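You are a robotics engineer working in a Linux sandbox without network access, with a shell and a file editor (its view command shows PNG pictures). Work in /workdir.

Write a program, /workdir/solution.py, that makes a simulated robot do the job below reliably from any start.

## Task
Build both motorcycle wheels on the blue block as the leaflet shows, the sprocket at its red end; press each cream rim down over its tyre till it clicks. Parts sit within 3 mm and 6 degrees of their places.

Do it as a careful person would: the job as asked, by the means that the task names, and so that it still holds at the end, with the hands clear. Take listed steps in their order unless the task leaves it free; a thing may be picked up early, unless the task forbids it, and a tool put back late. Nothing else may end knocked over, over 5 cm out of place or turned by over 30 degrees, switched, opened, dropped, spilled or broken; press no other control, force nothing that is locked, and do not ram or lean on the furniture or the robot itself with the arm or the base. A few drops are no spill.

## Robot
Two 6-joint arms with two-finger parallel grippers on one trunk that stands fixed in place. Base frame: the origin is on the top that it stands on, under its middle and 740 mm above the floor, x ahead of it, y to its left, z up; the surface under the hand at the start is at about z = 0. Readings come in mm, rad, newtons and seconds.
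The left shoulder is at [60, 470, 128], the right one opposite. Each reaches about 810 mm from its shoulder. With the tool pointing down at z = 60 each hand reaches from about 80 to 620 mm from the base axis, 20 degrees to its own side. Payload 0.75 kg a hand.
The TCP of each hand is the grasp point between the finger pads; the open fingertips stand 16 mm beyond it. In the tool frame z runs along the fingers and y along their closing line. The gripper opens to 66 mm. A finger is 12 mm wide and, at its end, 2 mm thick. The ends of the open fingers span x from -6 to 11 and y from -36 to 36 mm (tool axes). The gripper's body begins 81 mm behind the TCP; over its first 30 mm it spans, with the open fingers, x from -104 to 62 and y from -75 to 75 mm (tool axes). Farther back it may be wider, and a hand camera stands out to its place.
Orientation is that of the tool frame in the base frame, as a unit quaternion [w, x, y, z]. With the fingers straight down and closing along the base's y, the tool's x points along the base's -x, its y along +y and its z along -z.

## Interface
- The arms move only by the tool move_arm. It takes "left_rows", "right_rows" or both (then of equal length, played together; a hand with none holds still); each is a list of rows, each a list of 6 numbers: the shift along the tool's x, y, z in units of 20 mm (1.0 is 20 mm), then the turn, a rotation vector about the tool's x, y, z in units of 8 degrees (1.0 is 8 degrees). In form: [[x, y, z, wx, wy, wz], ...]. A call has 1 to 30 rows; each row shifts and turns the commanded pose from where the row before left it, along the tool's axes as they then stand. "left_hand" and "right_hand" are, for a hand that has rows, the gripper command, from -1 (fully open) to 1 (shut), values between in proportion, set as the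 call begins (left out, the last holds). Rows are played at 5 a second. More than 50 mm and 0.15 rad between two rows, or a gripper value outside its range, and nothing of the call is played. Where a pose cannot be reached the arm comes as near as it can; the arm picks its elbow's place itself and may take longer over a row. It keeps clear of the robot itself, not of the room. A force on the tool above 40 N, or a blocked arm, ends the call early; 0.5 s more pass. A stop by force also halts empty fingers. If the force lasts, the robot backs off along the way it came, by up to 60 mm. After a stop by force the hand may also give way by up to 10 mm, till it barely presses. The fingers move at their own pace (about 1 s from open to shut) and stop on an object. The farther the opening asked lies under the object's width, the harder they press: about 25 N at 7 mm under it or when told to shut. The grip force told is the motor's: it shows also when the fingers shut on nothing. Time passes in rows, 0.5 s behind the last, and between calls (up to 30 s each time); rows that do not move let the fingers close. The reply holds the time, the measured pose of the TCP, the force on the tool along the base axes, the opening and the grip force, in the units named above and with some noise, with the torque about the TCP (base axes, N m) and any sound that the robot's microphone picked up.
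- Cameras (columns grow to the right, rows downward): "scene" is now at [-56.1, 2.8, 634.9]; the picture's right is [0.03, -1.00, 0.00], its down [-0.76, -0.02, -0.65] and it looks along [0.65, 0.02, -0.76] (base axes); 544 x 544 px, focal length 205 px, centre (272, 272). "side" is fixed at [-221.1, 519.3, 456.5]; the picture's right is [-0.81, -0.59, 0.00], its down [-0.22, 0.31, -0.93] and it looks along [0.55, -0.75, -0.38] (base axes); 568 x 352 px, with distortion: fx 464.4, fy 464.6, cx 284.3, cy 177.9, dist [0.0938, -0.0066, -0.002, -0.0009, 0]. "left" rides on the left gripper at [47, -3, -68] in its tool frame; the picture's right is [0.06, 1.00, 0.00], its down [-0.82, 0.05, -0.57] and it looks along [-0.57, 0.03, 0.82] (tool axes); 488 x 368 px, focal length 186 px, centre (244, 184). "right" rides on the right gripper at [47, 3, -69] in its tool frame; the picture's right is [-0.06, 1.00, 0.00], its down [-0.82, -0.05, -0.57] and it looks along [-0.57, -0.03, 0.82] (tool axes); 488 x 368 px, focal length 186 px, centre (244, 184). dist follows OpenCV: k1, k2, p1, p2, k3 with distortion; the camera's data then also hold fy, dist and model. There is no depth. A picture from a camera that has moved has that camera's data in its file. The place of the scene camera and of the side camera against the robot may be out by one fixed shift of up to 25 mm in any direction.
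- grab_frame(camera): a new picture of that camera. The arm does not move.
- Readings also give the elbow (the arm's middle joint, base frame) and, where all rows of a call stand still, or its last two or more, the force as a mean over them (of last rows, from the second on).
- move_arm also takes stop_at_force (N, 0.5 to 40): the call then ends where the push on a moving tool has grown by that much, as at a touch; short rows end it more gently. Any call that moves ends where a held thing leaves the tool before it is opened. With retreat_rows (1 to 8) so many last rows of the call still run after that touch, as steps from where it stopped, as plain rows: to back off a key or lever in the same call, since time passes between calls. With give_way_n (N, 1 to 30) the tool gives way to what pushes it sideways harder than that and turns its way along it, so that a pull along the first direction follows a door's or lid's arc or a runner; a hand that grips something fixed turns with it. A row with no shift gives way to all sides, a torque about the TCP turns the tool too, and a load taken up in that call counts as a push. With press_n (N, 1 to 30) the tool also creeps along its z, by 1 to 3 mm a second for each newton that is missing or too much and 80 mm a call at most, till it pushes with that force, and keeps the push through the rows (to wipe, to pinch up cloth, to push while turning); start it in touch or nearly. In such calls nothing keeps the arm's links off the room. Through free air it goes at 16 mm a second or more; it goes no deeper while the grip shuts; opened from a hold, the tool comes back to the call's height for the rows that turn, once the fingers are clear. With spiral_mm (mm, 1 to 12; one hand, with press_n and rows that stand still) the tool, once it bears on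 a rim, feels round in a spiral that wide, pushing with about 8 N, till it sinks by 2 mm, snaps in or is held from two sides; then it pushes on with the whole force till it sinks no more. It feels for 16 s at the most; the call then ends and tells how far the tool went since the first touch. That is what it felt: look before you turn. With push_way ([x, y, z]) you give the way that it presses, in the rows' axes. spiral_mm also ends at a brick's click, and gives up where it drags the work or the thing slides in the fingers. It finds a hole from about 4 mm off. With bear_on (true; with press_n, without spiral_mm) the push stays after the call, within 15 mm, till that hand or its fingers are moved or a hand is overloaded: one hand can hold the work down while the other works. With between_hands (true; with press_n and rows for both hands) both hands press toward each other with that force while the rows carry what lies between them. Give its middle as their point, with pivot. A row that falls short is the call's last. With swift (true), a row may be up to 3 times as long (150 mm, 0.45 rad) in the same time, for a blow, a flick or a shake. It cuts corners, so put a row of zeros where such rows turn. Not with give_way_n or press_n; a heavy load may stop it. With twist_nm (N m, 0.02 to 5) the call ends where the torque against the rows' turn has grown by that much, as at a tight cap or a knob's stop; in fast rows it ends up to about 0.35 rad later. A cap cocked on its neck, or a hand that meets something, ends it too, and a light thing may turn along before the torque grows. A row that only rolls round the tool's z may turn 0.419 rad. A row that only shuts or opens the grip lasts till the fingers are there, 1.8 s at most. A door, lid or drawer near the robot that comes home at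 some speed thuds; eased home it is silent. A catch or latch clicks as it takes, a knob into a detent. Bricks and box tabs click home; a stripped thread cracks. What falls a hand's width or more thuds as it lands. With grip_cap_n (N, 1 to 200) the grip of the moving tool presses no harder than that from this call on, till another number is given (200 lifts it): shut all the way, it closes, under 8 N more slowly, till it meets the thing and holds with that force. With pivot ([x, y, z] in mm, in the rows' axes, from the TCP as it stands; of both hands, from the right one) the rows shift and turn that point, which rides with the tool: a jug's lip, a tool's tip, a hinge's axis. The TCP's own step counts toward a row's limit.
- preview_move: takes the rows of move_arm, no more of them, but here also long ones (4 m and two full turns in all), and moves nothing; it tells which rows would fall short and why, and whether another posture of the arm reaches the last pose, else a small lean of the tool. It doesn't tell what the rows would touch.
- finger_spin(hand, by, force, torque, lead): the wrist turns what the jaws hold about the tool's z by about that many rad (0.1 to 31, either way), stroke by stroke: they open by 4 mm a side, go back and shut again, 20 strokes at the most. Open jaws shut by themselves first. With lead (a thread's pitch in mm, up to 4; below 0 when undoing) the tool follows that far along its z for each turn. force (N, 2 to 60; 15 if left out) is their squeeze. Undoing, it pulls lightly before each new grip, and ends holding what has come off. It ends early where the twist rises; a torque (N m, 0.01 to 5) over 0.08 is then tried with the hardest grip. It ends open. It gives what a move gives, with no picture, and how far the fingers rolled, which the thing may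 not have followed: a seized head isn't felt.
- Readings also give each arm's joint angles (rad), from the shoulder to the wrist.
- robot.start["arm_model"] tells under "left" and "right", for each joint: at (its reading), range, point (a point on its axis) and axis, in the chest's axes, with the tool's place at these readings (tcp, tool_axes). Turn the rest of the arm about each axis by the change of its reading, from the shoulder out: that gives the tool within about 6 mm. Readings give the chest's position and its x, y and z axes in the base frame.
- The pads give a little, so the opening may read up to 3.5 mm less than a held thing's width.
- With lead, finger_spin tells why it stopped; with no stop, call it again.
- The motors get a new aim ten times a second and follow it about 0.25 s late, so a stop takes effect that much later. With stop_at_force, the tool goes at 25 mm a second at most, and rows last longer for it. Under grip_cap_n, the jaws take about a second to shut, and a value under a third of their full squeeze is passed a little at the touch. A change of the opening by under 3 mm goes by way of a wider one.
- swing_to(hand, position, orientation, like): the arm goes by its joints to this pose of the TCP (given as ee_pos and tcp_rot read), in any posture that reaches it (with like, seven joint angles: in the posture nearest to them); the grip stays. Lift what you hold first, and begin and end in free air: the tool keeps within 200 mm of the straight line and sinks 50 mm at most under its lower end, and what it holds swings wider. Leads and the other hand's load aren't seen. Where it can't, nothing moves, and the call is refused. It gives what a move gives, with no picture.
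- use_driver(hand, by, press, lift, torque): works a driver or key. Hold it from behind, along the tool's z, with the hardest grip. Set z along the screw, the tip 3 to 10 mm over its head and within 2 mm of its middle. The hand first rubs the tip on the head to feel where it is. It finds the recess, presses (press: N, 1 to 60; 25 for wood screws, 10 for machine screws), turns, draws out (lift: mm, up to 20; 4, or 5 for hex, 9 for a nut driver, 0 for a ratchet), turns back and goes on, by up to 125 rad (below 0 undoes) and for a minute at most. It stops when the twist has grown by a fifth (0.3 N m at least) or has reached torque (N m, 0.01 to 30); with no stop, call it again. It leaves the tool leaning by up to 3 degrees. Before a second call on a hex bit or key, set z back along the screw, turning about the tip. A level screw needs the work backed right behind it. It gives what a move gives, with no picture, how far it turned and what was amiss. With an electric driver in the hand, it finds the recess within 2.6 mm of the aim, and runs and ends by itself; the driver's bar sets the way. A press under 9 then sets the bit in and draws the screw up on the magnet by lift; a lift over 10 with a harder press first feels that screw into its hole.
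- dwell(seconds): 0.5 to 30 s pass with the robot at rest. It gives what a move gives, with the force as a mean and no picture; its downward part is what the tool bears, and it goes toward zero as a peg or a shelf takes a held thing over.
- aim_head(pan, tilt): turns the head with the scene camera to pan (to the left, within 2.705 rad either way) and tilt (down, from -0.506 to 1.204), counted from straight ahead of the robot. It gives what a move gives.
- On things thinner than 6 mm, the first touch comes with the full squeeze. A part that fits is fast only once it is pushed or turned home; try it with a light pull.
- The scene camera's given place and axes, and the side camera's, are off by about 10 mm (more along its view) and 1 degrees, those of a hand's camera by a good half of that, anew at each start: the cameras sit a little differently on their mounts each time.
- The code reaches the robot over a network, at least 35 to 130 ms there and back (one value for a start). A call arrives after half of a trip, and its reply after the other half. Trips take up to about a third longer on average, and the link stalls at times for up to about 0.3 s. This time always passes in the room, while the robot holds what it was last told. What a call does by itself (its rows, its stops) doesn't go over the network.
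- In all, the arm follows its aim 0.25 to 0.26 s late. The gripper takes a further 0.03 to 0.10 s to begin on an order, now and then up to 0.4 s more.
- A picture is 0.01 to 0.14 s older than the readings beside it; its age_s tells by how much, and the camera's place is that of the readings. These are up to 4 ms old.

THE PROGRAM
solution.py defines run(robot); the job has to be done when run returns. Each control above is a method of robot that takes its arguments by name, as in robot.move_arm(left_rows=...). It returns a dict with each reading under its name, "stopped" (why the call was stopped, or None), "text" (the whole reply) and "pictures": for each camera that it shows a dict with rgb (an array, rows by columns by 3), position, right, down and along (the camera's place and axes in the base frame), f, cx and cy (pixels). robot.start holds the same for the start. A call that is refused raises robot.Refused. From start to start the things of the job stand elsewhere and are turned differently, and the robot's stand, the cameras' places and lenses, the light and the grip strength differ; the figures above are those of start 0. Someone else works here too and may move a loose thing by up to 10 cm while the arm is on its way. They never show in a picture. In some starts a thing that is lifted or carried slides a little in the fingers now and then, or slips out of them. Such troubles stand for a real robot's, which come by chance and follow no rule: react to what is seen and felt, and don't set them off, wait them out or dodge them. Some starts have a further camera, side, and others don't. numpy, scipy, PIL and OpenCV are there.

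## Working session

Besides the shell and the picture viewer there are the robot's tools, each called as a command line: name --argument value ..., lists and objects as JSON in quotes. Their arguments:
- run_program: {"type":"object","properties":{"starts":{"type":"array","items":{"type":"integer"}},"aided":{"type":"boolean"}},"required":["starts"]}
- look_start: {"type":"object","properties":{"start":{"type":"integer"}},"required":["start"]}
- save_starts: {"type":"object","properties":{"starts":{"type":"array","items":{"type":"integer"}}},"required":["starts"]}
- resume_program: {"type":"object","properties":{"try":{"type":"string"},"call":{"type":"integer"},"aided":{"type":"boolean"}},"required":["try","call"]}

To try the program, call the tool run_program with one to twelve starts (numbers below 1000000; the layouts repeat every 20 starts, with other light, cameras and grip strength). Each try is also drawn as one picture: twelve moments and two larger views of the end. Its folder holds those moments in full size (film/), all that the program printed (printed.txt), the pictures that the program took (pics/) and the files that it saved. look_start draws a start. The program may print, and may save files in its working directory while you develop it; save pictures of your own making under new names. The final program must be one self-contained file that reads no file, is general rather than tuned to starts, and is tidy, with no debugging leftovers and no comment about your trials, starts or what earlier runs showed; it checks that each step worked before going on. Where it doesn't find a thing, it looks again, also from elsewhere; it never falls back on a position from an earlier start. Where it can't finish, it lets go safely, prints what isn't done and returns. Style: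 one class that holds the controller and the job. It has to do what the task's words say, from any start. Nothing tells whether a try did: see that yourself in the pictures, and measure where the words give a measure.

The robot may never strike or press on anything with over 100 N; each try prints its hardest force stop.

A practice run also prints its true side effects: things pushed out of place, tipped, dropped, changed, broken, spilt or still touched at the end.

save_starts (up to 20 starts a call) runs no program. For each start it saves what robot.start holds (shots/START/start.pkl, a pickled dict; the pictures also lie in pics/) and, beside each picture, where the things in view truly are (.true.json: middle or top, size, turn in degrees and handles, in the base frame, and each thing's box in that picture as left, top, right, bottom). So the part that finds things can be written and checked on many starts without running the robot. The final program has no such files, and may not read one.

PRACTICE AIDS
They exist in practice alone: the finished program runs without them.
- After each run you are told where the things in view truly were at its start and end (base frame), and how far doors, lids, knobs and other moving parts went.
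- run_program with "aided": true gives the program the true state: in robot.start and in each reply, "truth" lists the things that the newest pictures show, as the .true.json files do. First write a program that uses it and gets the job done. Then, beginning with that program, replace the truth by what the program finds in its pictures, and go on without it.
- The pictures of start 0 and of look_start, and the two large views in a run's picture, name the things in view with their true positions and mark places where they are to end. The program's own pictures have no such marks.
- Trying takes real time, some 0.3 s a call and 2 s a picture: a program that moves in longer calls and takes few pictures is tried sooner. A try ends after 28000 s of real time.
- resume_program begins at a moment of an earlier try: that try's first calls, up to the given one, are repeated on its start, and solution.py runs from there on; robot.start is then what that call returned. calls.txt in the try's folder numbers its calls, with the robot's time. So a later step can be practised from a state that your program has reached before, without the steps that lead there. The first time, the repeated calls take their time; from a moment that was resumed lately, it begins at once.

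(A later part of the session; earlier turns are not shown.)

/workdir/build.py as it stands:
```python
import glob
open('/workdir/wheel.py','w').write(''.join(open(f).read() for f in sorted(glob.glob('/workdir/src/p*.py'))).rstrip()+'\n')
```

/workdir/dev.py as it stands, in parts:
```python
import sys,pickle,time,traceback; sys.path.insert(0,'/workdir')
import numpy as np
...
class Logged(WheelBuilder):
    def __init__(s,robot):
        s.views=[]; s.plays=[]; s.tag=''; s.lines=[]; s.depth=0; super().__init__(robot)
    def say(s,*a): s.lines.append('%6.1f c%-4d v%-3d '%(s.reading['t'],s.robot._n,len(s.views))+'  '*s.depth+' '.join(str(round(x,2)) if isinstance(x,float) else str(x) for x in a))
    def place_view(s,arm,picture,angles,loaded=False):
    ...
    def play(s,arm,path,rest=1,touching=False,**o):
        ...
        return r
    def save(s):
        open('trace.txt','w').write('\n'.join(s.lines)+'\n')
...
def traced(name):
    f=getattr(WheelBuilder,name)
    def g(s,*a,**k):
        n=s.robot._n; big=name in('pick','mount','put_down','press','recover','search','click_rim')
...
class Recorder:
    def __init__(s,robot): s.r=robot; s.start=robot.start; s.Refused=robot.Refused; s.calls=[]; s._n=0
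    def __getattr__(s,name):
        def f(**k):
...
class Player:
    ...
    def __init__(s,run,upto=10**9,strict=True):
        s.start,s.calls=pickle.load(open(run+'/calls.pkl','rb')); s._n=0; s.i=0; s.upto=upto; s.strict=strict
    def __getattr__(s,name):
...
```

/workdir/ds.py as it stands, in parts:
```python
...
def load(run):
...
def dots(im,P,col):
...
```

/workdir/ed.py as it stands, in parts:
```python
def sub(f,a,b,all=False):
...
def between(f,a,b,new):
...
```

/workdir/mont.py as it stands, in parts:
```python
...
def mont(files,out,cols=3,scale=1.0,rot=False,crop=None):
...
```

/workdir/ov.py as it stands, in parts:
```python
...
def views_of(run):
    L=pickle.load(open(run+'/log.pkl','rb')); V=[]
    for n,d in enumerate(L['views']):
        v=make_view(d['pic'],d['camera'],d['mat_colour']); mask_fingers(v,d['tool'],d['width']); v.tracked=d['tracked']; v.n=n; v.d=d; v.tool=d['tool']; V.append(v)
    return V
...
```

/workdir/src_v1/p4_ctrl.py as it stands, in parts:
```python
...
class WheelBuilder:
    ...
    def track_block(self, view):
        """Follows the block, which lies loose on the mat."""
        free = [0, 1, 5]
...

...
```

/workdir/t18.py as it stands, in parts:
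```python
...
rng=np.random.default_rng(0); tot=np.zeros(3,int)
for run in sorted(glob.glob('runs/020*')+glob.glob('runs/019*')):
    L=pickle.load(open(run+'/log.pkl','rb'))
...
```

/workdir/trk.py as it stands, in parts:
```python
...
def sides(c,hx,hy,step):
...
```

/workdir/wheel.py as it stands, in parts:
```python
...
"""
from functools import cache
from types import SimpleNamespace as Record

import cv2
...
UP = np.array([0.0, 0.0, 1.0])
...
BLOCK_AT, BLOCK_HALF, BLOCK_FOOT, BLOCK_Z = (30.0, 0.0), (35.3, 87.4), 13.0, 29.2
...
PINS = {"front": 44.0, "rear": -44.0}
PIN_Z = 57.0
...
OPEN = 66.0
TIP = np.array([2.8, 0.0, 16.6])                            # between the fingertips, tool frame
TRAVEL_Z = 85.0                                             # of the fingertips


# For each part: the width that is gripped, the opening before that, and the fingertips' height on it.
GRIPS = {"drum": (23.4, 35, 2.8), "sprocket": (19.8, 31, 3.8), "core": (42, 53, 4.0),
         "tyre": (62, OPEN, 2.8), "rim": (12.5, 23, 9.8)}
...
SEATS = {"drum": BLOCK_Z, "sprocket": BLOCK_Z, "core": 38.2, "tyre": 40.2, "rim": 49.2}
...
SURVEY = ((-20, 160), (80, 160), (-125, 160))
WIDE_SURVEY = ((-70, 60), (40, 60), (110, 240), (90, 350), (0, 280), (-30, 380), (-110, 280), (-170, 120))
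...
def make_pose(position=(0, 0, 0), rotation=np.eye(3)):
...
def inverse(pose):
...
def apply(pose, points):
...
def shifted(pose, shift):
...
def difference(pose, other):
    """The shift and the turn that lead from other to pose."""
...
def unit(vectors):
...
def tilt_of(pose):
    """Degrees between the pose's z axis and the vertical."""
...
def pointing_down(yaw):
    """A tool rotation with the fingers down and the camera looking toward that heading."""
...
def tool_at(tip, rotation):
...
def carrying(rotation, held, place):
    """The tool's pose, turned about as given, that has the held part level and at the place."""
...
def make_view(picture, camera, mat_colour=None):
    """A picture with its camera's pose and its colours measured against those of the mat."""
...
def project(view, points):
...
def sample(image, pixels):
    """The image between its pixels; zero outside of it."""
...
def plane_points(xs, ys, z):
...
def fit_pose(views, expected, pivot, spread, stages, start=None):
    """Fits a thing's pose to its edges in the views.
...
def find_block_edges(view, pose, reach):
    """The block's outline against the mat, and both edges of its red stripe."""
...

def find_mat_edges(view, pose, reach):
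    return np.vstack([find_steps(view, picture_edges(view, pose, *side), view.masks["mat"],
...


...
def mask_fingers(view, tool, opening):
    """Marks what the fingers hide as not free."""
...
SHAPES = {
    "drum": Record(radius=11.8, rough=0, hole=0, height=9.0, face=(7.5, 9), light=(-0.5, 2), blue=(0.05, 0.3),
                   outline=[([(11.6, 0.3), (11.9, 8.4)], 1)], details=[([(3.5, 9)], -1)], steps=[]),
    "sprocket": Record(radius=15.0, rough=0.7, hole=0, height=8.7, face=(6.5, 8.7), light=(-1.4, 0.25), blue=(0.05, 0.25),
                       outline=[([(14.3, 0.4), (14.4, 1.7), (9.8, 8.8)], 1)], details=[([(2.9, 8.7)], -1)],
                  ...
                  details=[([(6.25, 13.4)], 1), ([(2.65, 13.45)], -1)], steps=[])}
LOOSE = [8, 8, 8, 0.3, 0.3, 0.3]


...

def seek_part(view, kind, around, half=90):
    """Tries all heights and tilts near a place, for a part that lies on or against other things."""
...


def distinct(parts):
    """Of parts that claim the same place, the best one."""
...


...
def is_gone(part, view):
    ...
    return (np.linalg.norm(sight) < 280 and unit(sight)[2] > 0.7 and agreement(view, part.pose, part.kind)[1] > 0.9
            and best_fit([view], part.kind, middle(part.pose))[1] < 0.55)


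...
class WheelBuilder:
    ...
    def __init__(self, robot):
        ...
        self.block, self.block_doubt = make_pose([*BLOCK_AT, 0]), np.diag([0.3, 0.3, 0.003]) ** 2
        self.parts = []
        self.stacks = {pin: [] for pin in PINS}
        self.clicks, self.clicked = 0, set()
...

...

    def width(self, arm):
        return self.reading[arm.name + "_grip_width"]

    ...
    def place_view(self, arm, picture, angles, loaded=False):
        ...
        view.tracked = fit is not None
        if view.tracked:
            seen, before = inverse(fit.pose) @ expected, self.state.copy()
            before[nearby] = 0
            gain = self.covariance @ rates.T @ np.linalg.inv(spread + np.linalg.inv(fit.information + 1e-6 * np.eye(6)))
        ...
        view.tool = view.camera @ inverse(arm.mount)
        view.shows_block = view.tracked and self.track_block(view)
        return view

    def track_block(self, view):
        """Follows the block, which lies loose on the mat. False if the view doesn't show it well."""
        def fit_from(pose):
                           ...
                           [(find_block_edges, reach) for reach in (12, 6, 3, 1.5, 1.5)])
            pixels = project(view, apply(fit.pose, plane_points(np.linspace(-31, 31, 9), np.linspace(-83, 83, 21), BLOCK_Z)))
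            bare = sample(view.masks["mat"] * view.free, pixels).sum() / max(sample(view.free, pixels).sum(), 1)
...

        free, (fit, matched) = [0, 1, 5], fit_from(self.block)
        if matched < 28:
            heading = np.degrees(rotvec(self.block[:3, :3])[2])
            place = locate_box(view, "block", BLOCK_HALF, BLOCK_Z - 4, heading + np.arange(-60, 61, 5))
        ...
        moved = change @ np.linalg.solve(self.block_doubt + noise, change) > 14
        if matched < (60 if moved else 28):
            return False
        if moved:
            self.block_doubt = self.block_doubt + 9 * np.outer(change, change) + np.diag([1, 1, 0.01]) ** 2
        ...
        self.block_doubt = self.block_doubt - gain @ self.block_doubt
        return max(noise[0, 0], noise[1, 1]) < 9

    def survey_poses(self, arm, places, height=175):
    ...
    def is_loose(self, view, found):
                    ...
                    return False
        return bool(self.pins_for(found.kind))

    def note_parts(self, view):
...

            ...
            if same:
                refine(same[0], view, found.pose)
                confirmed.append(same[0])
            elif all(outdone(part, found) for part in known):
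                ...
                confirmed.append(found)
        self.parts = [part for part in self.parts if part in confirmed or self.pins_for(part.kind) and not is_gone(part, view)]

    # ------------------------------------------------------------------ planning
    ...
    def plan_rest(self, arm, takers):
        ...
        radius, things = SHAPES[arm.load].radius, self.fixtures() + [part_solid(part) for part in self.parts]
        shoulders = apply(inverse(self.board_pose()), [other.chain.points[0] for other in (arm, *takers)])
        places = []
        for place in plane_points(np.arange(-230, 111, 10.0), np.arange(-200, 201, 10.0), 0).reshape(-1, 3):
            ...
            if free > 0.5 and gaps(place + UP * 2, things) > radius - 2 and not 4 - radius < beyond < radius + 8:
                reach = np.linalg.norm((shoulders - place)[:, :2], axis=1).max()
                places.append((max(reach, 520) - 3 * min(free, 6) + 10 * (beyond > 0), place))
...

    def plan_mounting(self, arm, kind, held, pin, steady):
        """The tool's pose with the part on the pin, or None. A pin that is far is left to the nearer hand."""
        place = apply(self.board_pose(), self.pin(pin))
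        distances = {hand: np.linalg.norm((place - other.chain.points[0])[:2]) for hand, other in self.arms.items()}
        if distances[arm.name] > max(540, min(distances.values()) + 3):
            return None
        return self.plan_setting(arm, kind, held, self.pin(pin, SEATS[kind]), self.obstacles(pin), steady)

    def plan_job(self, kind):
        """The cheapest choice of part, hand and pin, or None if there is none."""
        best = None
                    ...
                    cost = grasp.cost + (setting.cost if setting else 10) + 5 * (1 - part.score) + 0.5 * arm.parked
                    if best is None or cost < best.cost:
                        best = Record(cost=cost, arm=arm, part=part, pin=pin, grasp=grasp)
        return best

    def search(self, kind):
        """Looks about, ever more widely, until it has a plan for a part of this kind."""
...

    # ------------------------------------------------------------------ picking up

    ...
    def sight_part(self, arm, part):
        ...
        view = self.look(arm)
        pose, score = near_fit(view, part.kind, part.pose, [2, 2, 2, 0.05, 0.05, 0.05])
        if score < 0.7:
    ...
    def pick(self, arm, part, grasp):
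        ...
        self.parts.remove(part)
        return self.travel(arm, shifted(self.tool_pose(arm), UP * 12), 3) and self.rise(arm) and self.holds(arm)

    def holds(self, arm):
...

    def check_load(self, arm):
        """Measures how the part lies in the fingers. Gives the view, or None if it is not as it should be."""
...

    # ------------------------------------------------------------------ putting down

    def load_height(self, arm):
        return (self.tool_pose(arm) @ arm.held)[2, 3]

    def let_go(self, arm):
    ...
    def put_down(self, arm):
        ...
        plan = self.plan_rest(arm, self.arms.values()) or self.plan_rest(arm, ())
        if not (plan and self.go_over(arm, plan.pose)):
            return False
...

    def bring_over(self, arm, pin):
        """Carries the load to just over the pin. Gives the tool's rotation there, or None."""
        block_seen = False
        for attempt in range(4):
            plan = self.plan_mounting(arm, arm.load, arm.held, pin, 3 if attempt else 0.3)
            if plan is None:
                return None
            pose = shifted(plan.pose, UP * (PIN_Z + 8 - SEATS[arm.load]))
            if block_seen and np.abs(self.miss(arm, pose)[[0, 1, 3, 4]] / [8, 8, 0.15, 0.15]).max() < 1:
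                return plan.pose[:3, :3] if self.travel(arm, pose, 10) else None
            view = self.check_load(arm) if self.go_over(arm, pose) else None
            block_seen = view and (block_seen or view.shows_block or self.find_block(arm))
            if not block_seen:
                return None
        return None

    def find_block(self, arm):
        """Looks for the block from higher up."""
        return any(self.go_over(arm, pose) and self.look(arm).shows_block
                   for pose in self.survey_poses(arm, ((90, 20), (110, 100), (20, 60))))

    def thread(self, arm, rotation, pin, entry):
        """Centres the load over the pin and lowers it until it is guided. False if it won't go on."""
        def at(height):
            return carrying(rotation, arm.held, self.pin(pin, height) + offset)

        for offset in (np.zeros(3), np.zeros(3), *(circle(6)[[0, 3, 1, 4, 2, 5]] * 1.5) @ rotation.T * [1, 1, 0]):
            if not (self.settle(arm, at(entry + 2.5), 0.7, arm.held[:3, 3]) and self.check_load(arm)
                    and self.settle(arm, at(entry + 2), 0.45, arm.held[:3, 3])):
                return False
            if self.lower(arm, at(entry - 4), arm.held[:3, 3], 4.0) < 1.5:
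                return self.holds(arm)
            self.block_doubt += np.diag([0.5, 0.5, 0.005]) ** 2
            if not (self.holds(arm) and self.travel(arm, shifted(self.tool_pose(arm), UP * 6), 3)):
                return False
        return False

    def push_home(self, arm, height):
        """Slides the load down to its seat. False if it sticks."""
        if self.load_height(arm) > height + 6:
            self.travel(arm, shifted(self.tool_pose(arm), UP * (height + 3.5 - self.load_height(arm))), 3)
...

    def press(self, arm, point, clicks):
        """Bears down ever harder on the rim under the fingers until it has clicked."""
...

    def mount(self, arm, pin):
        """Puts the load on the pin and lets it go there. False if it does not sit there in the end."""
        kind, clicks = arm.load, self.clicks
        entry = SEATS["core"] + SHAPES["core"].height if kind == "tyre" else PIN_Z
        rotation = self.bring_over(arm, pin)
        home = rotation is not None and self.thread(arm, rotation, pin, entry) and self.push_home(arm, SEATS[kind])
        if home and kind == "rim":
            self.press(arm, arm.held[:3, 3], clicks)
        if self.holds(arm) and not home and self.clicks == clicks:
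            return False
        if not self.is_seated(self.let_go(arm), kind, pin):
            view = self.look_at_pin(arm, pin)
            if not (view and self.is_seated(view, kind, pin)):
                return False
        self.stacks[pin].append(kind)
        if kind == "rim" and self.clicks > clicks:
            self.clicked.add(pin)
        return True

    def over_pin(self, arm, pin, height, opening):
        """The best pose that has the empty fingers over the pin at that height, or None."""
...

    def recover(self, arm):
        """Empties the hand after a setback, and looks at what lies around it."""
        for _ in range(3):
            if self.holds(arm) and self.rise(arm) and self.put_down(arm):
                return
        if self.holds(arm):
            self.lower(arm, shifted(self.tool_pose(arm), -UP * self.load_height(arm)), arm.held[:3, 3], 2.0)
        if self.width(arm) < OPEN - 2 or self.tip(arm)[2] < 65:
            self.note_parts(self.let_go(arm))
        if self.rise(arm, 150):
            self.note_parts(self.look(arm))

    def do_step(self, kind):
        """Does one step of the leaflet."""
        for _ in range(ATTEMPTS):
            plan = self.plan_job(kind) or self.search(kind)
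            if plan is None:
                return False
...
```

View /workdir/v/a.png

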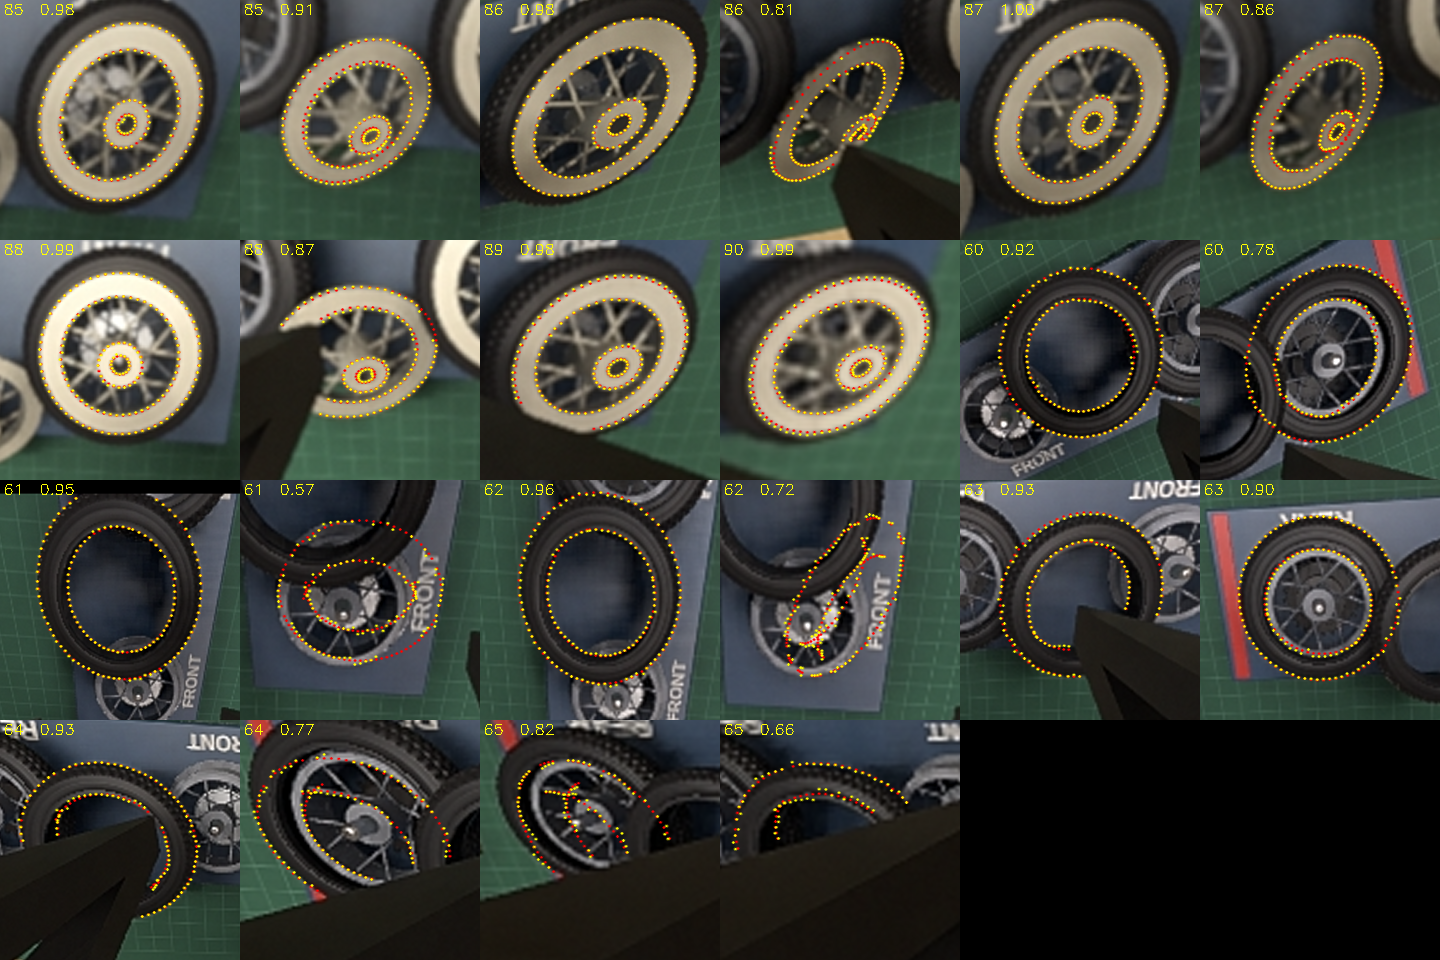

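```bash
cd /workdir && cat > t20.py <<'EOF'
from ov import *
ims=[]
for run in sorted(glob.glob('runs/020*')):
    L=pickle.load(open(run+'/log.pkl','rb'))
    if not L['views']: continue
    out=[]
    for n,d in enumerate(L['views']):
        if d['tag']!='check_load': continue
        v=make_view(d['pic'],d['camera'],d['mat_colour']); mask_fingers(v,d['tool'],d['width']); pose=d['block']
        fit = fit_pose([v], pose, pose[:3, 3], [4, 4, 0.01, 1e-4, 1e-4, 0.05],[(find_block_edges, reach) for reach in (12, 6, 3, 1.5, 1.5)])
        pixels = project(v, apply(fit.pose, plane_points(np.linspace(-31, 31, 9), np.linspace(-83, 83, 21), BLOCK_Z)))
        bare = sample(v.masks["mat"] * v.free, pixels).sum() / max(sample(v.free, pixels).sum(), 1)
        free=[0,1,5]; noise = 4 * np.linalg.inv(fit.information[np.ix_(free, free)] + np.diag([0.01, 0.01, 10]))
        m=(np.abs(fit.errors) < 0.8).sum()
        if m<28 or bare>0.04 or max(noise[0,0],noise[1,1])>8.8:
            out.append((n,d['load'],int(m),round(float(bare),2),np.sqrt(np.diag(noise))[:2].round(1).tolist()))
            if m<28 and len(ims)<12:
                im=v.rgb[...,::-1].astype(np.uint8).copy(); dots(im,find_block_edges(v,fit.pose,1.5)[:,5:7],(0,255,255)); cv2.putText(im,f'{run[-2:]} {n} {m}',(3,14),0,0.5,(0,255,255),1); ims.append(im)
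    print(run,out)
mont(ims,'v/a.png',cols=3)
EOF
python3 t20.py
```

```text
runs/020_start10 [(38, 'tyre', 17, 0.0, [1.9, 1.3]), (44, 'tyre', 36, 0.0, [0.3, 20.0]), (47, 'tyre', 16, 0.0, [1.2, 0.6]), (48, 'tyre', 5, 0.0, [3.6, 20.0]), (74, 'rim', 27, 0.0, [1.4, 0.3]), (83, 'rim', 39, 0.0, [0.3, 20.0])]
runs/020_start11 [(40, 'core', 41, 0.0, [0.7, 20.0])]
runs/020_start12 [(32, 'core', 18, 0.0, [0.8, 20.0]), (53, 'tyre', 13, 0.0, [1.2, 1.7])]
runs/020_start5 [(52, 'tyre', 37, 0.0, [0.3, 20.0]), (65, 'rim', 33, 0.0, [0.6, 20.0])]
runs/020_start6 [(11, 'drum', 74, 0.0, [0.2, 20.0]), (27, 'core', 66, 0.0, [0.2, 20.0]), (57, 'tyre', 64, 0.0, [0.3, 20.0]), (60, 'tyre', 15, 0.0, [1.6, 0.5]), (67, 'rim', 45, 0.0, [0.4, 20.0])]
runs/020_start7 [(25, 'core', 68, 0.0, [0.2, 20.0]), (52, 'tyre', 25, 0.0, [0.2, 2.0]), (65, 'rim', 33, 0.0, [0.7, 20.0])]
runs/020_start8 [(46, 'tyre', 34, 0.0, [0.2, 20.0])]
```

View /workdir/v/a.png

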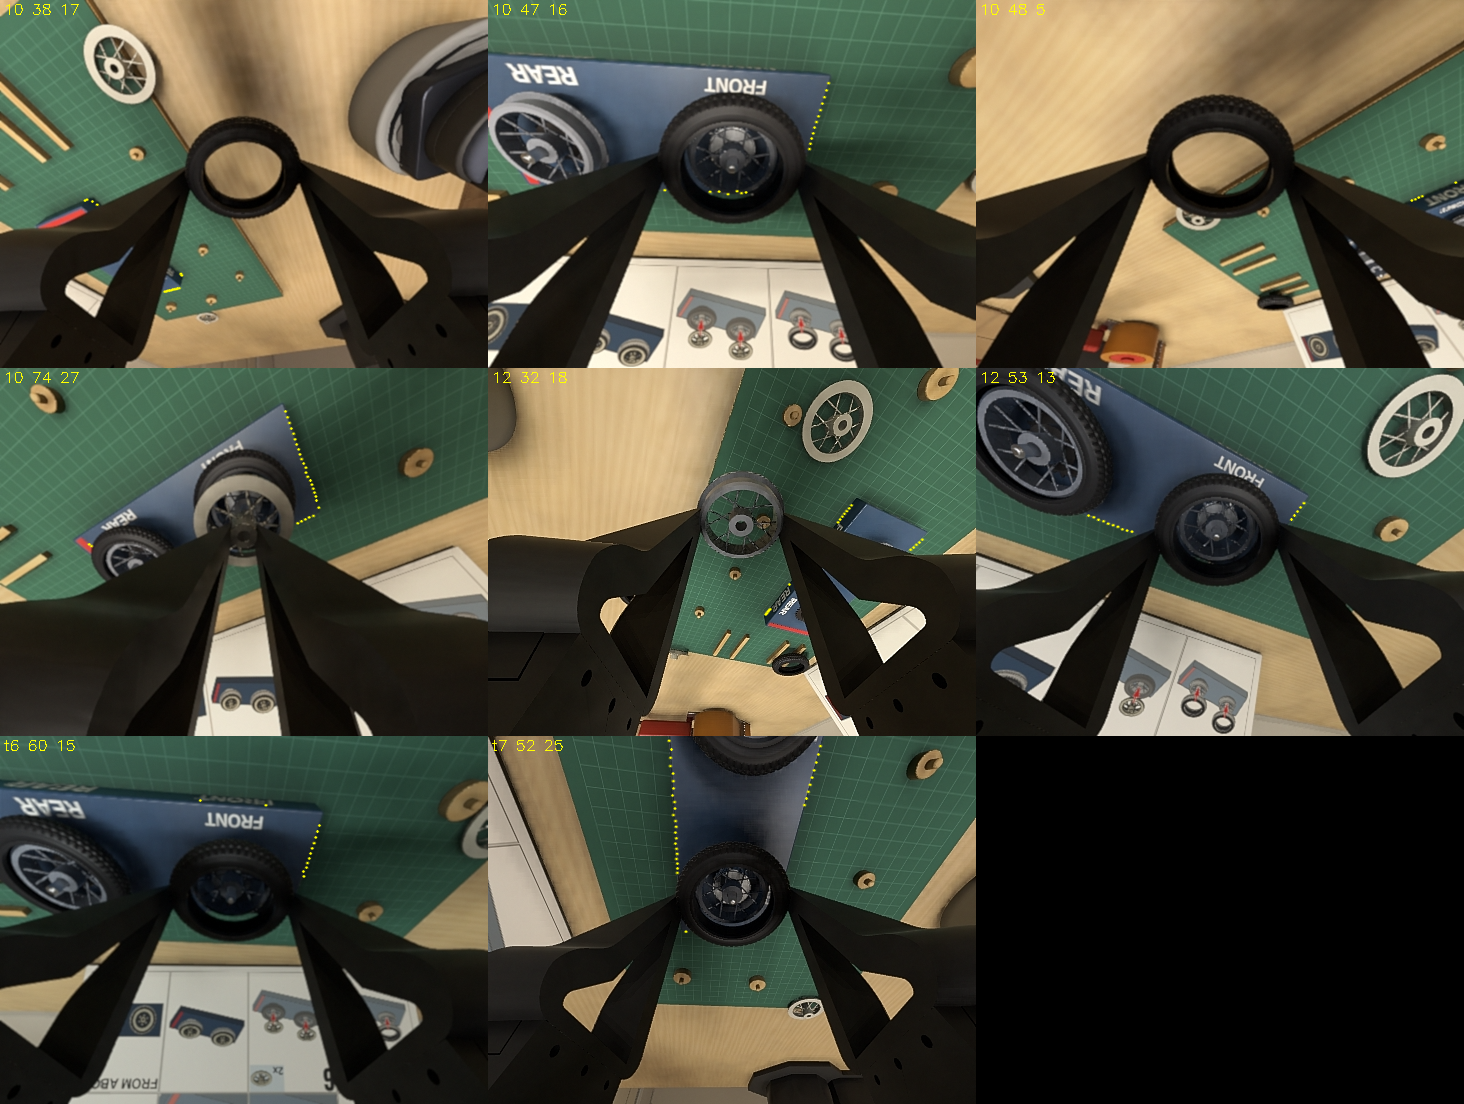

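```bash
cd /workdir
python3 - <<'EOF'
from ed import *
sub('1','''TRAVEL_Z = 85.0                                             # of the fingertips

''','''TRAVEL_Z = 85.0                                             # of the empty fingertips
CARRY_Z = 42.0                                              # of a held part's underside
''')
between('3','def seek_part','def distinct','''def seek_parts(view, kind):
    """Tries all heights and tilts, for parts of a kind that lie on or against other things."""
    leans = np.vstack([np.zeros(3), circle(6) * 0.3, circle(12) * 0.6, circle(16) * 0.9, circle(18) * 1.2])
    field, ticks, guesses, shape = slope_field(view), np.arange(-14, 15, 2.5), [], SHAPES[kind]
    for x, y, _ in plane_points(np.arange(-330, 180, 30), np.arange(-450, 451, 30), 0).reshape(-1, 3):
        centres = np.vstack([plane_points(x + ticks, y + ticks, z).reshape(-1, 3) for z in range(8, 70, 7)])
        centres = centres[unit(view.camera[:3, 3] - centres)[:, 2] > 0.75]
        if len(centres):
            ring = project(view, centres[:, None] + circle(8) * 0.8 * shape.face[0])
            centres = centres[sample(view.masks["part"] * view.free, ring).mean(1) > 0.2]
        for rotation in map(rot, leans) if len(centres) else ():
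            fitting = centres[centres[:, 2] > shape.radius * np.hypot(*rotation[:2, 2]) - 4]
            if len(fitting) and unit(view.camera[:3, 3] - fitting.mean(0)) @ rotation[:, 2] > 0.4:
                worth = sweep(view, field, kind, fitting, rotation)
                guesses.append((worth.max(), make_pose(fitting[worth.argmax()], rotation) @ make_pose(-UP * 6)))
    tried, found = [], []
    for worth, start in sorted(guesses, key=lambda guess: -guess[0]):
        if worth > 0.5 and len(tried) < 40 and sum(aside(view, start, middle(other)) < 10 for other in tried) < 5:
            tried.append(start)
            pose = fit_part([view], kind, start, LOOSE, (2.9, 2.9, 2.5, 2, 1.5, 1.5))
            score = score_of([view], pose, kind)
            if score > 0.65 and has_colour(view, pose, kind):
                found.append(make_part(kind, pose, score, view))
    return found


def confirm(part, views):
    """Whether all the views that show the part's place, two at least, agree on it. It takes their pose."""
    views = [view for view in views if agreement(view, part.pose, part.kind)[1] > 0.6 and nearness(view, part.pose) < 280
             and unit(view.camera[:3, 3] - part.pose[:3, 3]) @ part.pose[:3, 2] > 0.35]
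    if len(views) < 2:
        return False
    pose, score = joint_fit(views, part.kind, part.pose)
    if score < 0.72 or min(agreement(view, pose, part.kind)[0] for view in views) < 0.6:
        return False
    part.pose, part.score, part.views = pose, score, views
    return True


''')
sub('3','''            and best_fit([view], part.kind, middle(part.pose))[1] < 0.55)''','''            and near_fit(view, part.kind, part.pose, NEAR)[1] < 0.6 and best_fit([view], part.kind, middle(part.pose))[1] < 0.55)''')
sub('3','LOOSE = [8, 8, 8, 0.3, 0.3, 0.3]\n','LOOSE, NEAR = [8, 8, 8, 0.3, 0.3, 0.3], [2, 2, 2, 0.05, 0.05, 0.05]  # how far a fit may shift and turn a part\n')
sub('5','near_fit(view, part.kind, part.pose, [2, 2, 2, 0.05, 0.05, 0.05])','near_fit(view, part.kind, part.pose, NEAR)')

# block
sub('2','def find_mat_edges','''def covers_block(view, pose):
    """Whether the view has no mat where a block of that pose would be."""
    pixels = project(view, apply(pose, plane_points(np.linspace(-31, 31, 9), np.linspace(-83, 83, 21), BLOCK_Z)))
    return sample(view.masks["mat"] * view.free, pixels).sum() <= 0.04 * sample(view.free, pixels).sum() + 1


def find_mat_edges''')
between('4','            pixels = project(view, apply(fit.pose, plane_points','        free, (fit','''            return fit, (np.abs(fit.errors) < 0.8).sum() * covers_block(view, fit.pose)

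''')
sub('4','''        if matched < 28:
            heading''','''        if matched < 28 and not covers_block(view, self.block):
            heading''')
sub('4','''        if matched < (60 if moved else 28):
            return False
''','''        if matched < (60 if moved else 28):
            return
''')
sub('4','''        return max(noise[0, 0], noise[1, 1]) < 9
''','')
sub('4','''which lies loose on the mat. False if the view doesn't show it well."""''','''which lies loose on the mat."""''')
sub('4','''        view.shows_block = view.tracked and self.track_block(view)
''','''        if view.tracked:
            self.track_block(view)
''')

# carrying
sub('5','''        return self.travel(arm, shifted(self.tool_pose(arm), UP * 12), 3) and self.rise(arm) and self.holds(arm)
''','''        return self.travel(arm, shifted(self.tool_pose(arm), UP * 12), 3) and self.holds(arm)
''')
sub('5','''    # ------------------------------------------------------------------ putting down

    def load_height(self, arm):
        return (self.tool_pose(arm) @ arm.held)[2, 3]
''','''    # ------------------------------------------------------------------ carrying

    def load_height(self, arm):
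        return (self.tool_pose(arm) @ arm.held)[2, 3]

    def ways(self, arm, goal):
        """Ways for the load as lists of places, first those that are short and least over the block."""
        start, half = apply(self.tool_pose(arm), arm.held[:3, 3]), np.add(BLOCK_HALF, SHAPES[arm.load].radius)
        x, y = half + 12
        around = apply(self.block, [[0, y, 0], [0, -y, 0]] + [[side, end, 0] for side in (x, -x) for end in (y, -y, *PINS.values())])
        ways = [[*stops, goal] for count in range(3) for stops in permutations(around, count)]

        def cost(way):
            legs = np.array([np.linspace(a, b, 30) for a, b in zip([start, *way], way)])
            over = (np.abs(apply(inverse(self.block), legs)[..., :2]) < half).all(2).mean(1)
            return np.linalg.norm((legs[:, -1] - legs[:, 0])[:, :2], axis=1) @ (1 + 10 * over) + 30 * len(way)

        return sorted(ways, key=cost)[:6]

    def plan_leg(self, arm, start, rotation, place, solids):
        """Two poses of the tool, over the start and over the place, between which the load passes low but clear."""
        radius = SHAPES[arm.load].radius
        underside = apply(arm.held, np.vstack([circle(16) * radius, circle(8) * radius / 2, [0, 0, 0]]))
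        for height in np.arange(max(CARRY_Z, place[2]), 100, 7):
            ends = (shifted(start, UP * max(0, height - apply(start, arm.held[:3, 3])[2])),
                    carrying(rotation, arm.held, [*place[:2], height]))
            begin = self.angles_for(arm, ends[0])
            path = None if begin is None else self.route(arm, ends[1], begin=begin)
            if path is None:
                return None
            tools = (self.tool_pose(arm, angles) for angles in (begin, *path))
            if all(gaps(apply(tool, underside), solids).min() > 11 and room(tool, GRIPS[arm.load][0], solids) > 0 for tool in tools):
                return ends
        return None

    def carry(self, arm, pose):
        """Takes the load to a pose of the tool or over it, so that it would fall but little and on free ground."""
        solids = self.obstacles()
        for way in self.ways(arm, apply(pose, arm.held[:3, 3])):
            stops = [self.tool_pose(arm)]
            for place in way:
                stops += self.plan_leg(arm, stops[-1], pose[:3, :3], place, solids) or [None]
                if stops[-1] is None:
                    break
            else:
                return all(np.abs(difference(stop, before)).max() < 0.01 or self.travel(arm, stop) and self.holds(arm)
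                           for before, stop in zip(stops, stops[1:]))
        return self.go_over(arm, pose)

    # ------------------------------------------------------------------ putting down
''')
sub('1','from functools import cache\n','from functools import cache\nfrom itertools import permutations\n')
sub('5','if not (plan and self.go_over(arm, plan.pose)):','if not (plan and self.carry(arm, plan.pose)):')
between('5','    def bring_over','    def press(','''    def bring_over(self, arm, pin):
        """Carries the load to just over the pin. Gives the tool's rotation there, or None."""
        for attempt in range(4):
            plan = self.plan_mounting(arm, arm.load, arm.held, pin, 3 if attempt else 0.3)
            if plan is None:
                return None
            pose = shifted(plan.pose, UP * (PIN_Z + 8 - SEATS[arm.load]))
            if attempt and np.abs(self.miss(arm, pose)[[0, 1, 3, 4]] / [8, 8, 0.15, 0.15]).max() < 1:
                return plan.pose[:3, :3] if self.travel(arm, pose, 10) else None
            view = self.check_load(arm) if self.carry(arm, shifted(pose, UP * 5)) else None
            if view is None or not covers_block(view, self.block):
                return None
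        return None

    def thread(self, arm, rotation, pin):
        """Centres the load over the pin and slides it down to its seat. False if it won't go on."""
        def at(height):
            return carrying(rotation, arm.held, self.pin(pin, height) + offset)

        entry, clicks = SEATS["core"] + SHAPES["core"].height if arm.load == "tyre" else PIN_Z, self.clicks
        for offset in (np.zeros(3), np.zeros(3), *(circle(6)[[0, 3, 1, 4, 2, 5]] * 1.5) @ rotation.T * [1, 1, 0]):
            if not (self.settle(arm, at(entry + 2.5), 0.7, arm.held[:3, 3]) and self.check_load(arm)
                    and self.settle(arm, at(entry + 2), 0.45, arm.held[:3, 3])):
                return False
            if self.lower(arm, at(entry - 4), arm.held[:3, 3], 4.0) < 1.5 and self.push_home(arm) or self.clicks > clicks:
                return True
            self.block_doubt += np.diag([0.5, 0.5, 0.005]) ** 2
            raised = shifted(self.tool_pose(arm), UP * (entry + 8 - self.load_height(arm)))
            if not (self.holds(arm) and self.travel(arm, raised, 3) and self.check_load(arm)
                    and abs(self.miss(arm, at(entry))[3:]).max() < 0.3):
                return False
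        return False

    def push_home(self, arm):
        """Slides the load down to its seat. False if it sticks."""
        height = SEATS[arm.load]
        if self.holds(arm) and self.load_height(arm) > height + 6:
            self.travel(arm, shifted(self.tool_pose(arm), UP * (height + 3.5 - self.load_height(arm))), 3)
        seat = shifted(self.tool_pose(arm), UP * (height - self.load_height(arm)))
        self.block_doubt += np.diag([0.3, 0.3, 0.003]) ** 2
        return any(self.holds(arm) and self.lower(arm, shifted(seat, -UP), arm.held[:3, 3], force) < 2.8 for force in (3, 8))

''')
between('5','    def mount(','    def over_pin','''    def mount(self, arm, pin):
        """Puts the load on the pin and lets it go there. False if it does not sit there in the end."""
        kind, clicks = arm.load, self.clicks
        rotation = self.bring_over(arm, pin)
        home = rotation is not None and self.thread(arm, rotation, pin)
        if home and kind == "rim":
            self.press(arm, arm.held[:3, 3], clicks)
        if not home and (self.holds(arm) or np.linalg.norm((self.tip(arm) - self.pin(pin))[:2]) > 40):
            return False
        view = self.let_go(arm)
        if not self.is_seated(view, kind, pin):
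            view = self.look_at_pin(arm, pin)
            if not (view and self.is_seated(view, kind, pin)):
                return False
        self.stacks[pin].append(kind)
        if kind == "rim" and self.clicks > clicks:
            self.clicked.add(pin)
        return True

''')
between('5','    def search(','    # ------------------------------------------------------------------ picking','''    def poses_over(self, arm, place):
        """Poses from which a hand's camera sees a place from different sides."""
        for wanted in (-1.0, 1.0, 0.0):
            options = [Record(cost=3 * abs(heading - wanted), pose=tool_at([*place[:2], 115], pointing_down(heading)))
                       for heading in np.arange(-3, 3, 0.25)]
            plan = self.best_pose(arm, options, (OPEN,), self.tall_things())
            if plan:
                yield plan.pose

    def search_poses(self, kind):
        """Hands and poses to look from: where a part is likely to be, then ever more widely."""
        likely = self.last_places[-1:] + [middle(part.pose) for part in self.parts if part.kind == kind]
        for place in likely:
            arm = min(self.arms.values(), key=lambda arm: self.distance(arm, place) * (1.15 if arm.parked else 1))
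            yield from ((arm, pose) for pose in self.poses_over(arm, place))
        for places in (SURVEY, WIDE_SURVEY):
            for arm in sorted(self.arms.values(), key=lambda arm: arm.parked):
                yield from ((arm, pose) for pose in self.survey_poses(arm, places))

    def are_known(self, kind):
        return sum(part.kind == kind for part in self.parts) >= len(self.pins_for(kind))

    def search(self, kind):
        """Looks about until all parts of this kind are known and it has a plan for one."""
        views, guesses = [], []
        for arm, pose in self.search_poses(kind):
            self.take_over(arm)
            if not self.go_over(arm, pose):
                continue
            views.append(self.look(arm))
            self.note_parts(views[-1])
            if not self.are_known(kind):
                guesses += seek_parts(views[-1], kind)
                for part in distinct([guess for guess in guesses if confirm(guess, views[-3:])]):
                    if self.is_loose(part.views[0], part) and all(
                            np.linalg.norm(middle(part.pose) - middle(other.pose)) > 12 for other in self.parts):
                        self.parts.append(part)
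            plan = self.are_known(kind) and self.plan_job(kind)
            if plan:
                return plan
        return self.plan_job(kind)

''')
sub('5','''        place = apply(self.board_pose(), self.pin(pin))
        distances = {hand: np.linalg.norm((place - other.chain.points[0])[:2]) for hand, other in self.arms.items()}
        if distances[arm.name] > max(540, min(distances.values()) + 3):
''','''        nearest = min(self.distance(other, self.pin(pin)) for other in self.arms.values())
        if self.distance(arm, self.pin(pin)) > max(540, nearest + 3):
''')
sub('5','''        shoulders = apply(inverse(self.board_pose()), [other.chain.points[0] for other in (arm, *takers)])
''','')
sub('5','reach = np.linalg.norm((shoulders - place)[:, :2], axis=1).max()','reach = max(self.distance(other, place) for other in (arm, *takers))')
sub('4','''    def width(self, arm):''','''    def distance(self, arm, place):
        """How far out from the arm's shoulder a place lies."""
        return np.linalg.norm((apply(self.board_pose(), place) - arm.chain.points[0])[:2])

    def width(self, arm):''')
sub('4','        self.parts = []\n','        self.parts, self.last_places = [], []\n')
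sub('5','''                    if best is None or cost < best.cost:
                        best = Record(cost=cost, arm''','''                    cost -= 30 * (middle(part.pose)[2] > BLOCK_Z + 2)
                    if best is None or cost < best.cost:
                        best = Record(cost=cost, arm''')
sub('5','''"""The cheapest choice of part, hand and pin, or None if there is none."""''','''"""The cheapest choice of part, hand and pin, or None. A part that lies on the block comes first."""''')
sub('5','''            plan = self.plan_job(kind) or self.search(kind)
''','''            plan = self.are_known(kind) and self.plan_job(kind) or self.search(kind)
''')
between('5','    def recover(','    def do_step','''    def recover(self, arm):
        """Empties the hand after a setback, and looks at what lies around it."""
        put = any(self.holds(arm) and self.put_down(arm) for _ in range(3))
        self.last_places.append(self.tip(arm))
        if self.holds(arm):
            self.lower(arm, shifted(self.tool_pose(arm), -UP * self.load_height(arm)), arm.held[:3, 3], 2.0)
        if self.width(arm) < OPEN - 2 or self.tip(arm)[2] < 65:
            self.note_parts(self.let_go(arm))
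        if not put and self.rise(arm, 150):
            self.note_parts(self.look(arm))

''')
sub('5','''        self.parts = [part for part in self.parts if part in confirmed or self.pins_for(part.kind) and not is_gone(part, view)]
''','''        self.parts = [part for part in self.parts if part in confirmed or self.pins_for(part.kind) and not is_gone(part, view)]
''')
EOF
python3 build.py && python3 -c "import wheel"; grep -n "shows_block\|find_block\b" src/*.py dev.py
```

```text
dev.py:6:TRACE=['pick','mount','put_down','thread','lower','settle','check_load','sight_part','let_go','plan_job','bring_over','press','is_seated','recover','search','find_block','click_rim','push_home']
dev.py:40:        elif name=='check_load': h=a[0].held; s.say(name,r and 'sc %.2f blk %d'%(score_of([r],r.tool@h,a[0].load),r.shows_block),'held',h[:3,3]-TIP,np.degrees(h[:2,2]),'w',s.width(a[0]),'block',s.block[:2,3]-BLOCK_AT,round(s.block[1,0]*44,2))
dev.py:45:        elif name in('find_block','thread','push_home'): s.say(name,r)
```

```bash
cd /workdir && python3 - <<'EOF'
from ed import *
sub('4','        self.parts, self.last_places = [], []\n','        self.parts, self.setbacks = [], []\n')
sub('5','self.last_places[-1:]','self.setbacks[-1:]')
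sub('5','self.last_places.append','self.setbacks.append')
sub('5','''                refine(same[0], view, found.pose)
''','''                fits = (found.pose, found.score), near_fit(view, found.kind, same[0].pose, NEAR)
                refine(same[0], view, max(fits, key=lambda fit: fit[1])[0])
''')
sub('5','''        return bool(self.pins_for(found.kind))
''','''        return bool(self.pins_for(found.kind)) and gaps(middle(found.pose), [solid(self.block, BLOCK_Z, BLOCK_HALF)]) > 0
''')
sub('5','''                return all(np.abs(difference(stop, before)).max() < 0.01 or self.travel(arm, stop) and self.holds(arm)
                           for before, stop in zip(stops, stops[1:]))
''','''                return all(self.travel(arm, stop) and self.holds(arm) for before, stop in zip(stops, stops[1:])
                           if not np.allclose(stop, before, atol=0.01))
''')
sub('dev.py',"r and 'sc %.2f blk %d'%(score_of([r],r.tool@h,a[0].load),r.shows_block)","r and 'sc %.2f blk %d'%(score_of([r],r.tool@h,a[0].load),covers_block(r,s.block))")
sub('dev.py',"'click_rim','push_home']","'click_rim','push_home','carry']")
sub('dev.py',"elif name in('find_block','thread','push_home'): s.say(name,r)","elif name in('find_block','thread','push_home'): s.say(name,r)\n        elif name=='carry': s.say(name,r,[p['tip'].round().astype(int).tolist() for p in s.plays if p['call']>n])")
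sub('dev.py',"    def save(s):","""    def carry_(s,arm,pose):
        s.carrying=True
        try: return WheelBuilder.carry(s,arm,pose)
        finally: s.carrying=False
    def follow(s,arm,path):
        # practice only: let go on purpose somewhere along a carry, to exercise the recovery
        if getattr(s,'carrying',0) and path is not None and s.drop and arm.load:
            a,b=s.tip(arm),apply(s.tool_pose(arm,path[-1]),TIP)
            over=max(b[2],a[2])>62 and np.abs(b[:2]-BLOCK_AT).max()<60
            if np.linalg.norm((b-a)[:2])>30 and s.dropped.get(arm.load,0)<s.most and s.rng.random()<s.drop[int(over)]:
                s.dropped[arm.load]=s.dropped.get(arm.load,0)+1
                share=s.rng.uniform(0.1,0.95); end=s.tool_pose(arm,path[-1])
                mid=shifted(end,(a-b)*(1-share)) if over else s.tool_pose(arm,path[int(share*len(path))])
                WheelBuilder.follow(s,arm,s.route(arm,mid))
                s.say('** DROP',arm.load,(s.tool_pose(arm)@arm.held)[:3,3])
                nxt=s.route(arm,shifted(mid,unit((b-a)*[1,1,0])*12))
                s.play(arm,nxt if nxt is not None else [],rest=4,**{arm.name+'_hand':-1.0}); s.set_opening(arm,0)
                return False
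        return WheelBuilder.follow(s,arm,path)
    def save(s):""")
sub('dev.py',"s.depth=0; super().__init__(robot)","""s.depth=0; super().__init__(robot)
        cfg=getattr(robot,'cfg',{}); s.drop=cfg.get('drop'); s.most=cfg.get('most',1); s.dropped={}; s.rng=np.random.default_rng(int(abs(robot.start['left_ee_pos'][0])*10)+cfg.get('seed',0))""")
sub('dev.py',"    f=getattr(WheelBuilder,name)\n","    f=getattr(Logged,name+'_',None) or getattr(WheelBuilder,name)\n")
sub('dev.py',"s.calls=[]; s._n=0\n","s.calls=[]; s._n=0; s.cfg=json.load(open('/workdir/cfg.json')); s.start['cfg']=s.cfg\n")
sub('dev.py',"s.upto=upto; s.strict=strict","s.upto=upto; s.strict=strict; s.cfg=s.start.get('cfg',{})")
sub('dev.py',"import sys,pickle,time,traceback;","import sys,pickle,time,traceback,json;")
EOF
echo '{}' > cfg.json; python3 build.py; cat > t21.py <<'EOF'
from ov import *
import time,dev
for run,kind,idx,stacks in (('runs/020_start10','rim',range(85,92),{'front':['drum','core','tyre','rim'],'rear':['sprocket','core','tyre']}),('runs/020_start11','tyre',range(60,68),{'front':['drum','core'],'rear':['sprocket','core','tyre']})):
    V=views_of(run); b=dev.Logged(dev.Player(run)); b.stacks=stacks; b.block=V[idx[0]].d['block']
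    guesses=[];views=[]
    for i in idx:
        views.append(V[i]); t=time.time(); guesses+=seek_parts(V[i],kind); t1=time.time()
        F=distinct([g for g in guesses if confirm(g,views[-3:])])
        print(run,i,'%.1fs %.1fs'%(t1-t,time.time()-t1),len(guesses),[(middle(p.pose).round(1).tolist(),round(float(tilt_of(p.pose))),round(float(p.score),2),bool(b.is_loose(p.views[0],p))) for p in F])
EOF
python3 t21.py
```

```text
runs/020_start10 85 4.5s 0.0s 8 []
runs/020_start10 86 3.2s 0.3s 12 [([30.4, 44.4, 55.0], 0, 0.99, False), ([55.1, -3.0, 45.3], 33, 0.86, True)]
runs/020_start10 87 3.9s 0.8s 19 [([30.4, 44.5, 54.9], 0, 1.0, False), ([55.0, -3.0, 45.4], 33, 0.87, True)]
runs/020_start10 88 3.7s 0.9s 24 [([30.4, 44.4, 55.0], 0, 1.0, False), ([55.0, -3.0, 45.5], 33, 0.84, True)]
runs/020_start10 89 3.0s 0.9s 27 [([30.3, 44.4, 55.0], 0, 0.99, False), ([54.9, -3.0, 45.6], 33, 0.87, True)]
runs/020_start10 90 2.1s 0.5s 27 [([30.3, 44.4, 55.0], 0, 0.99, False)]
runs/020_start10 91 3.1s 0.2s 28 []
runs/020_start11 60 2.5s 0.0s 18 []
runs/020_start11 61 1.8s 0.2s 22 [([39.0, 5.5, 56.1], 5, 0.92, True)]
runs/020_start11 62 2.4s 0.6s 33 [([39.1, 5.6, 56.5], 5, 0.94, True)]
runs/020_start11 63 2.5s 0.8s 52 [([39.0, 5.6, 55.7], 5, 0.94, True)]
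runs/020_start11 64 2.0s 1.4s 73 [([38.9, 5.6, 55.9], 4, 0.93, True), ([30.0, -45.2, 44.5], 7, 0.76, False)]
runs/020_start11 65 1.3s 1.1s 73 [([38.8, 5.5, 55.8], 4, 0.92, True)]
runs/020_start11 66 2.5s 0.7s 81 [([38.9, 5.3, 55.7], 4, 0.9, True)]
runs/020_start11 67 0.7s 0.3s 81 []
```

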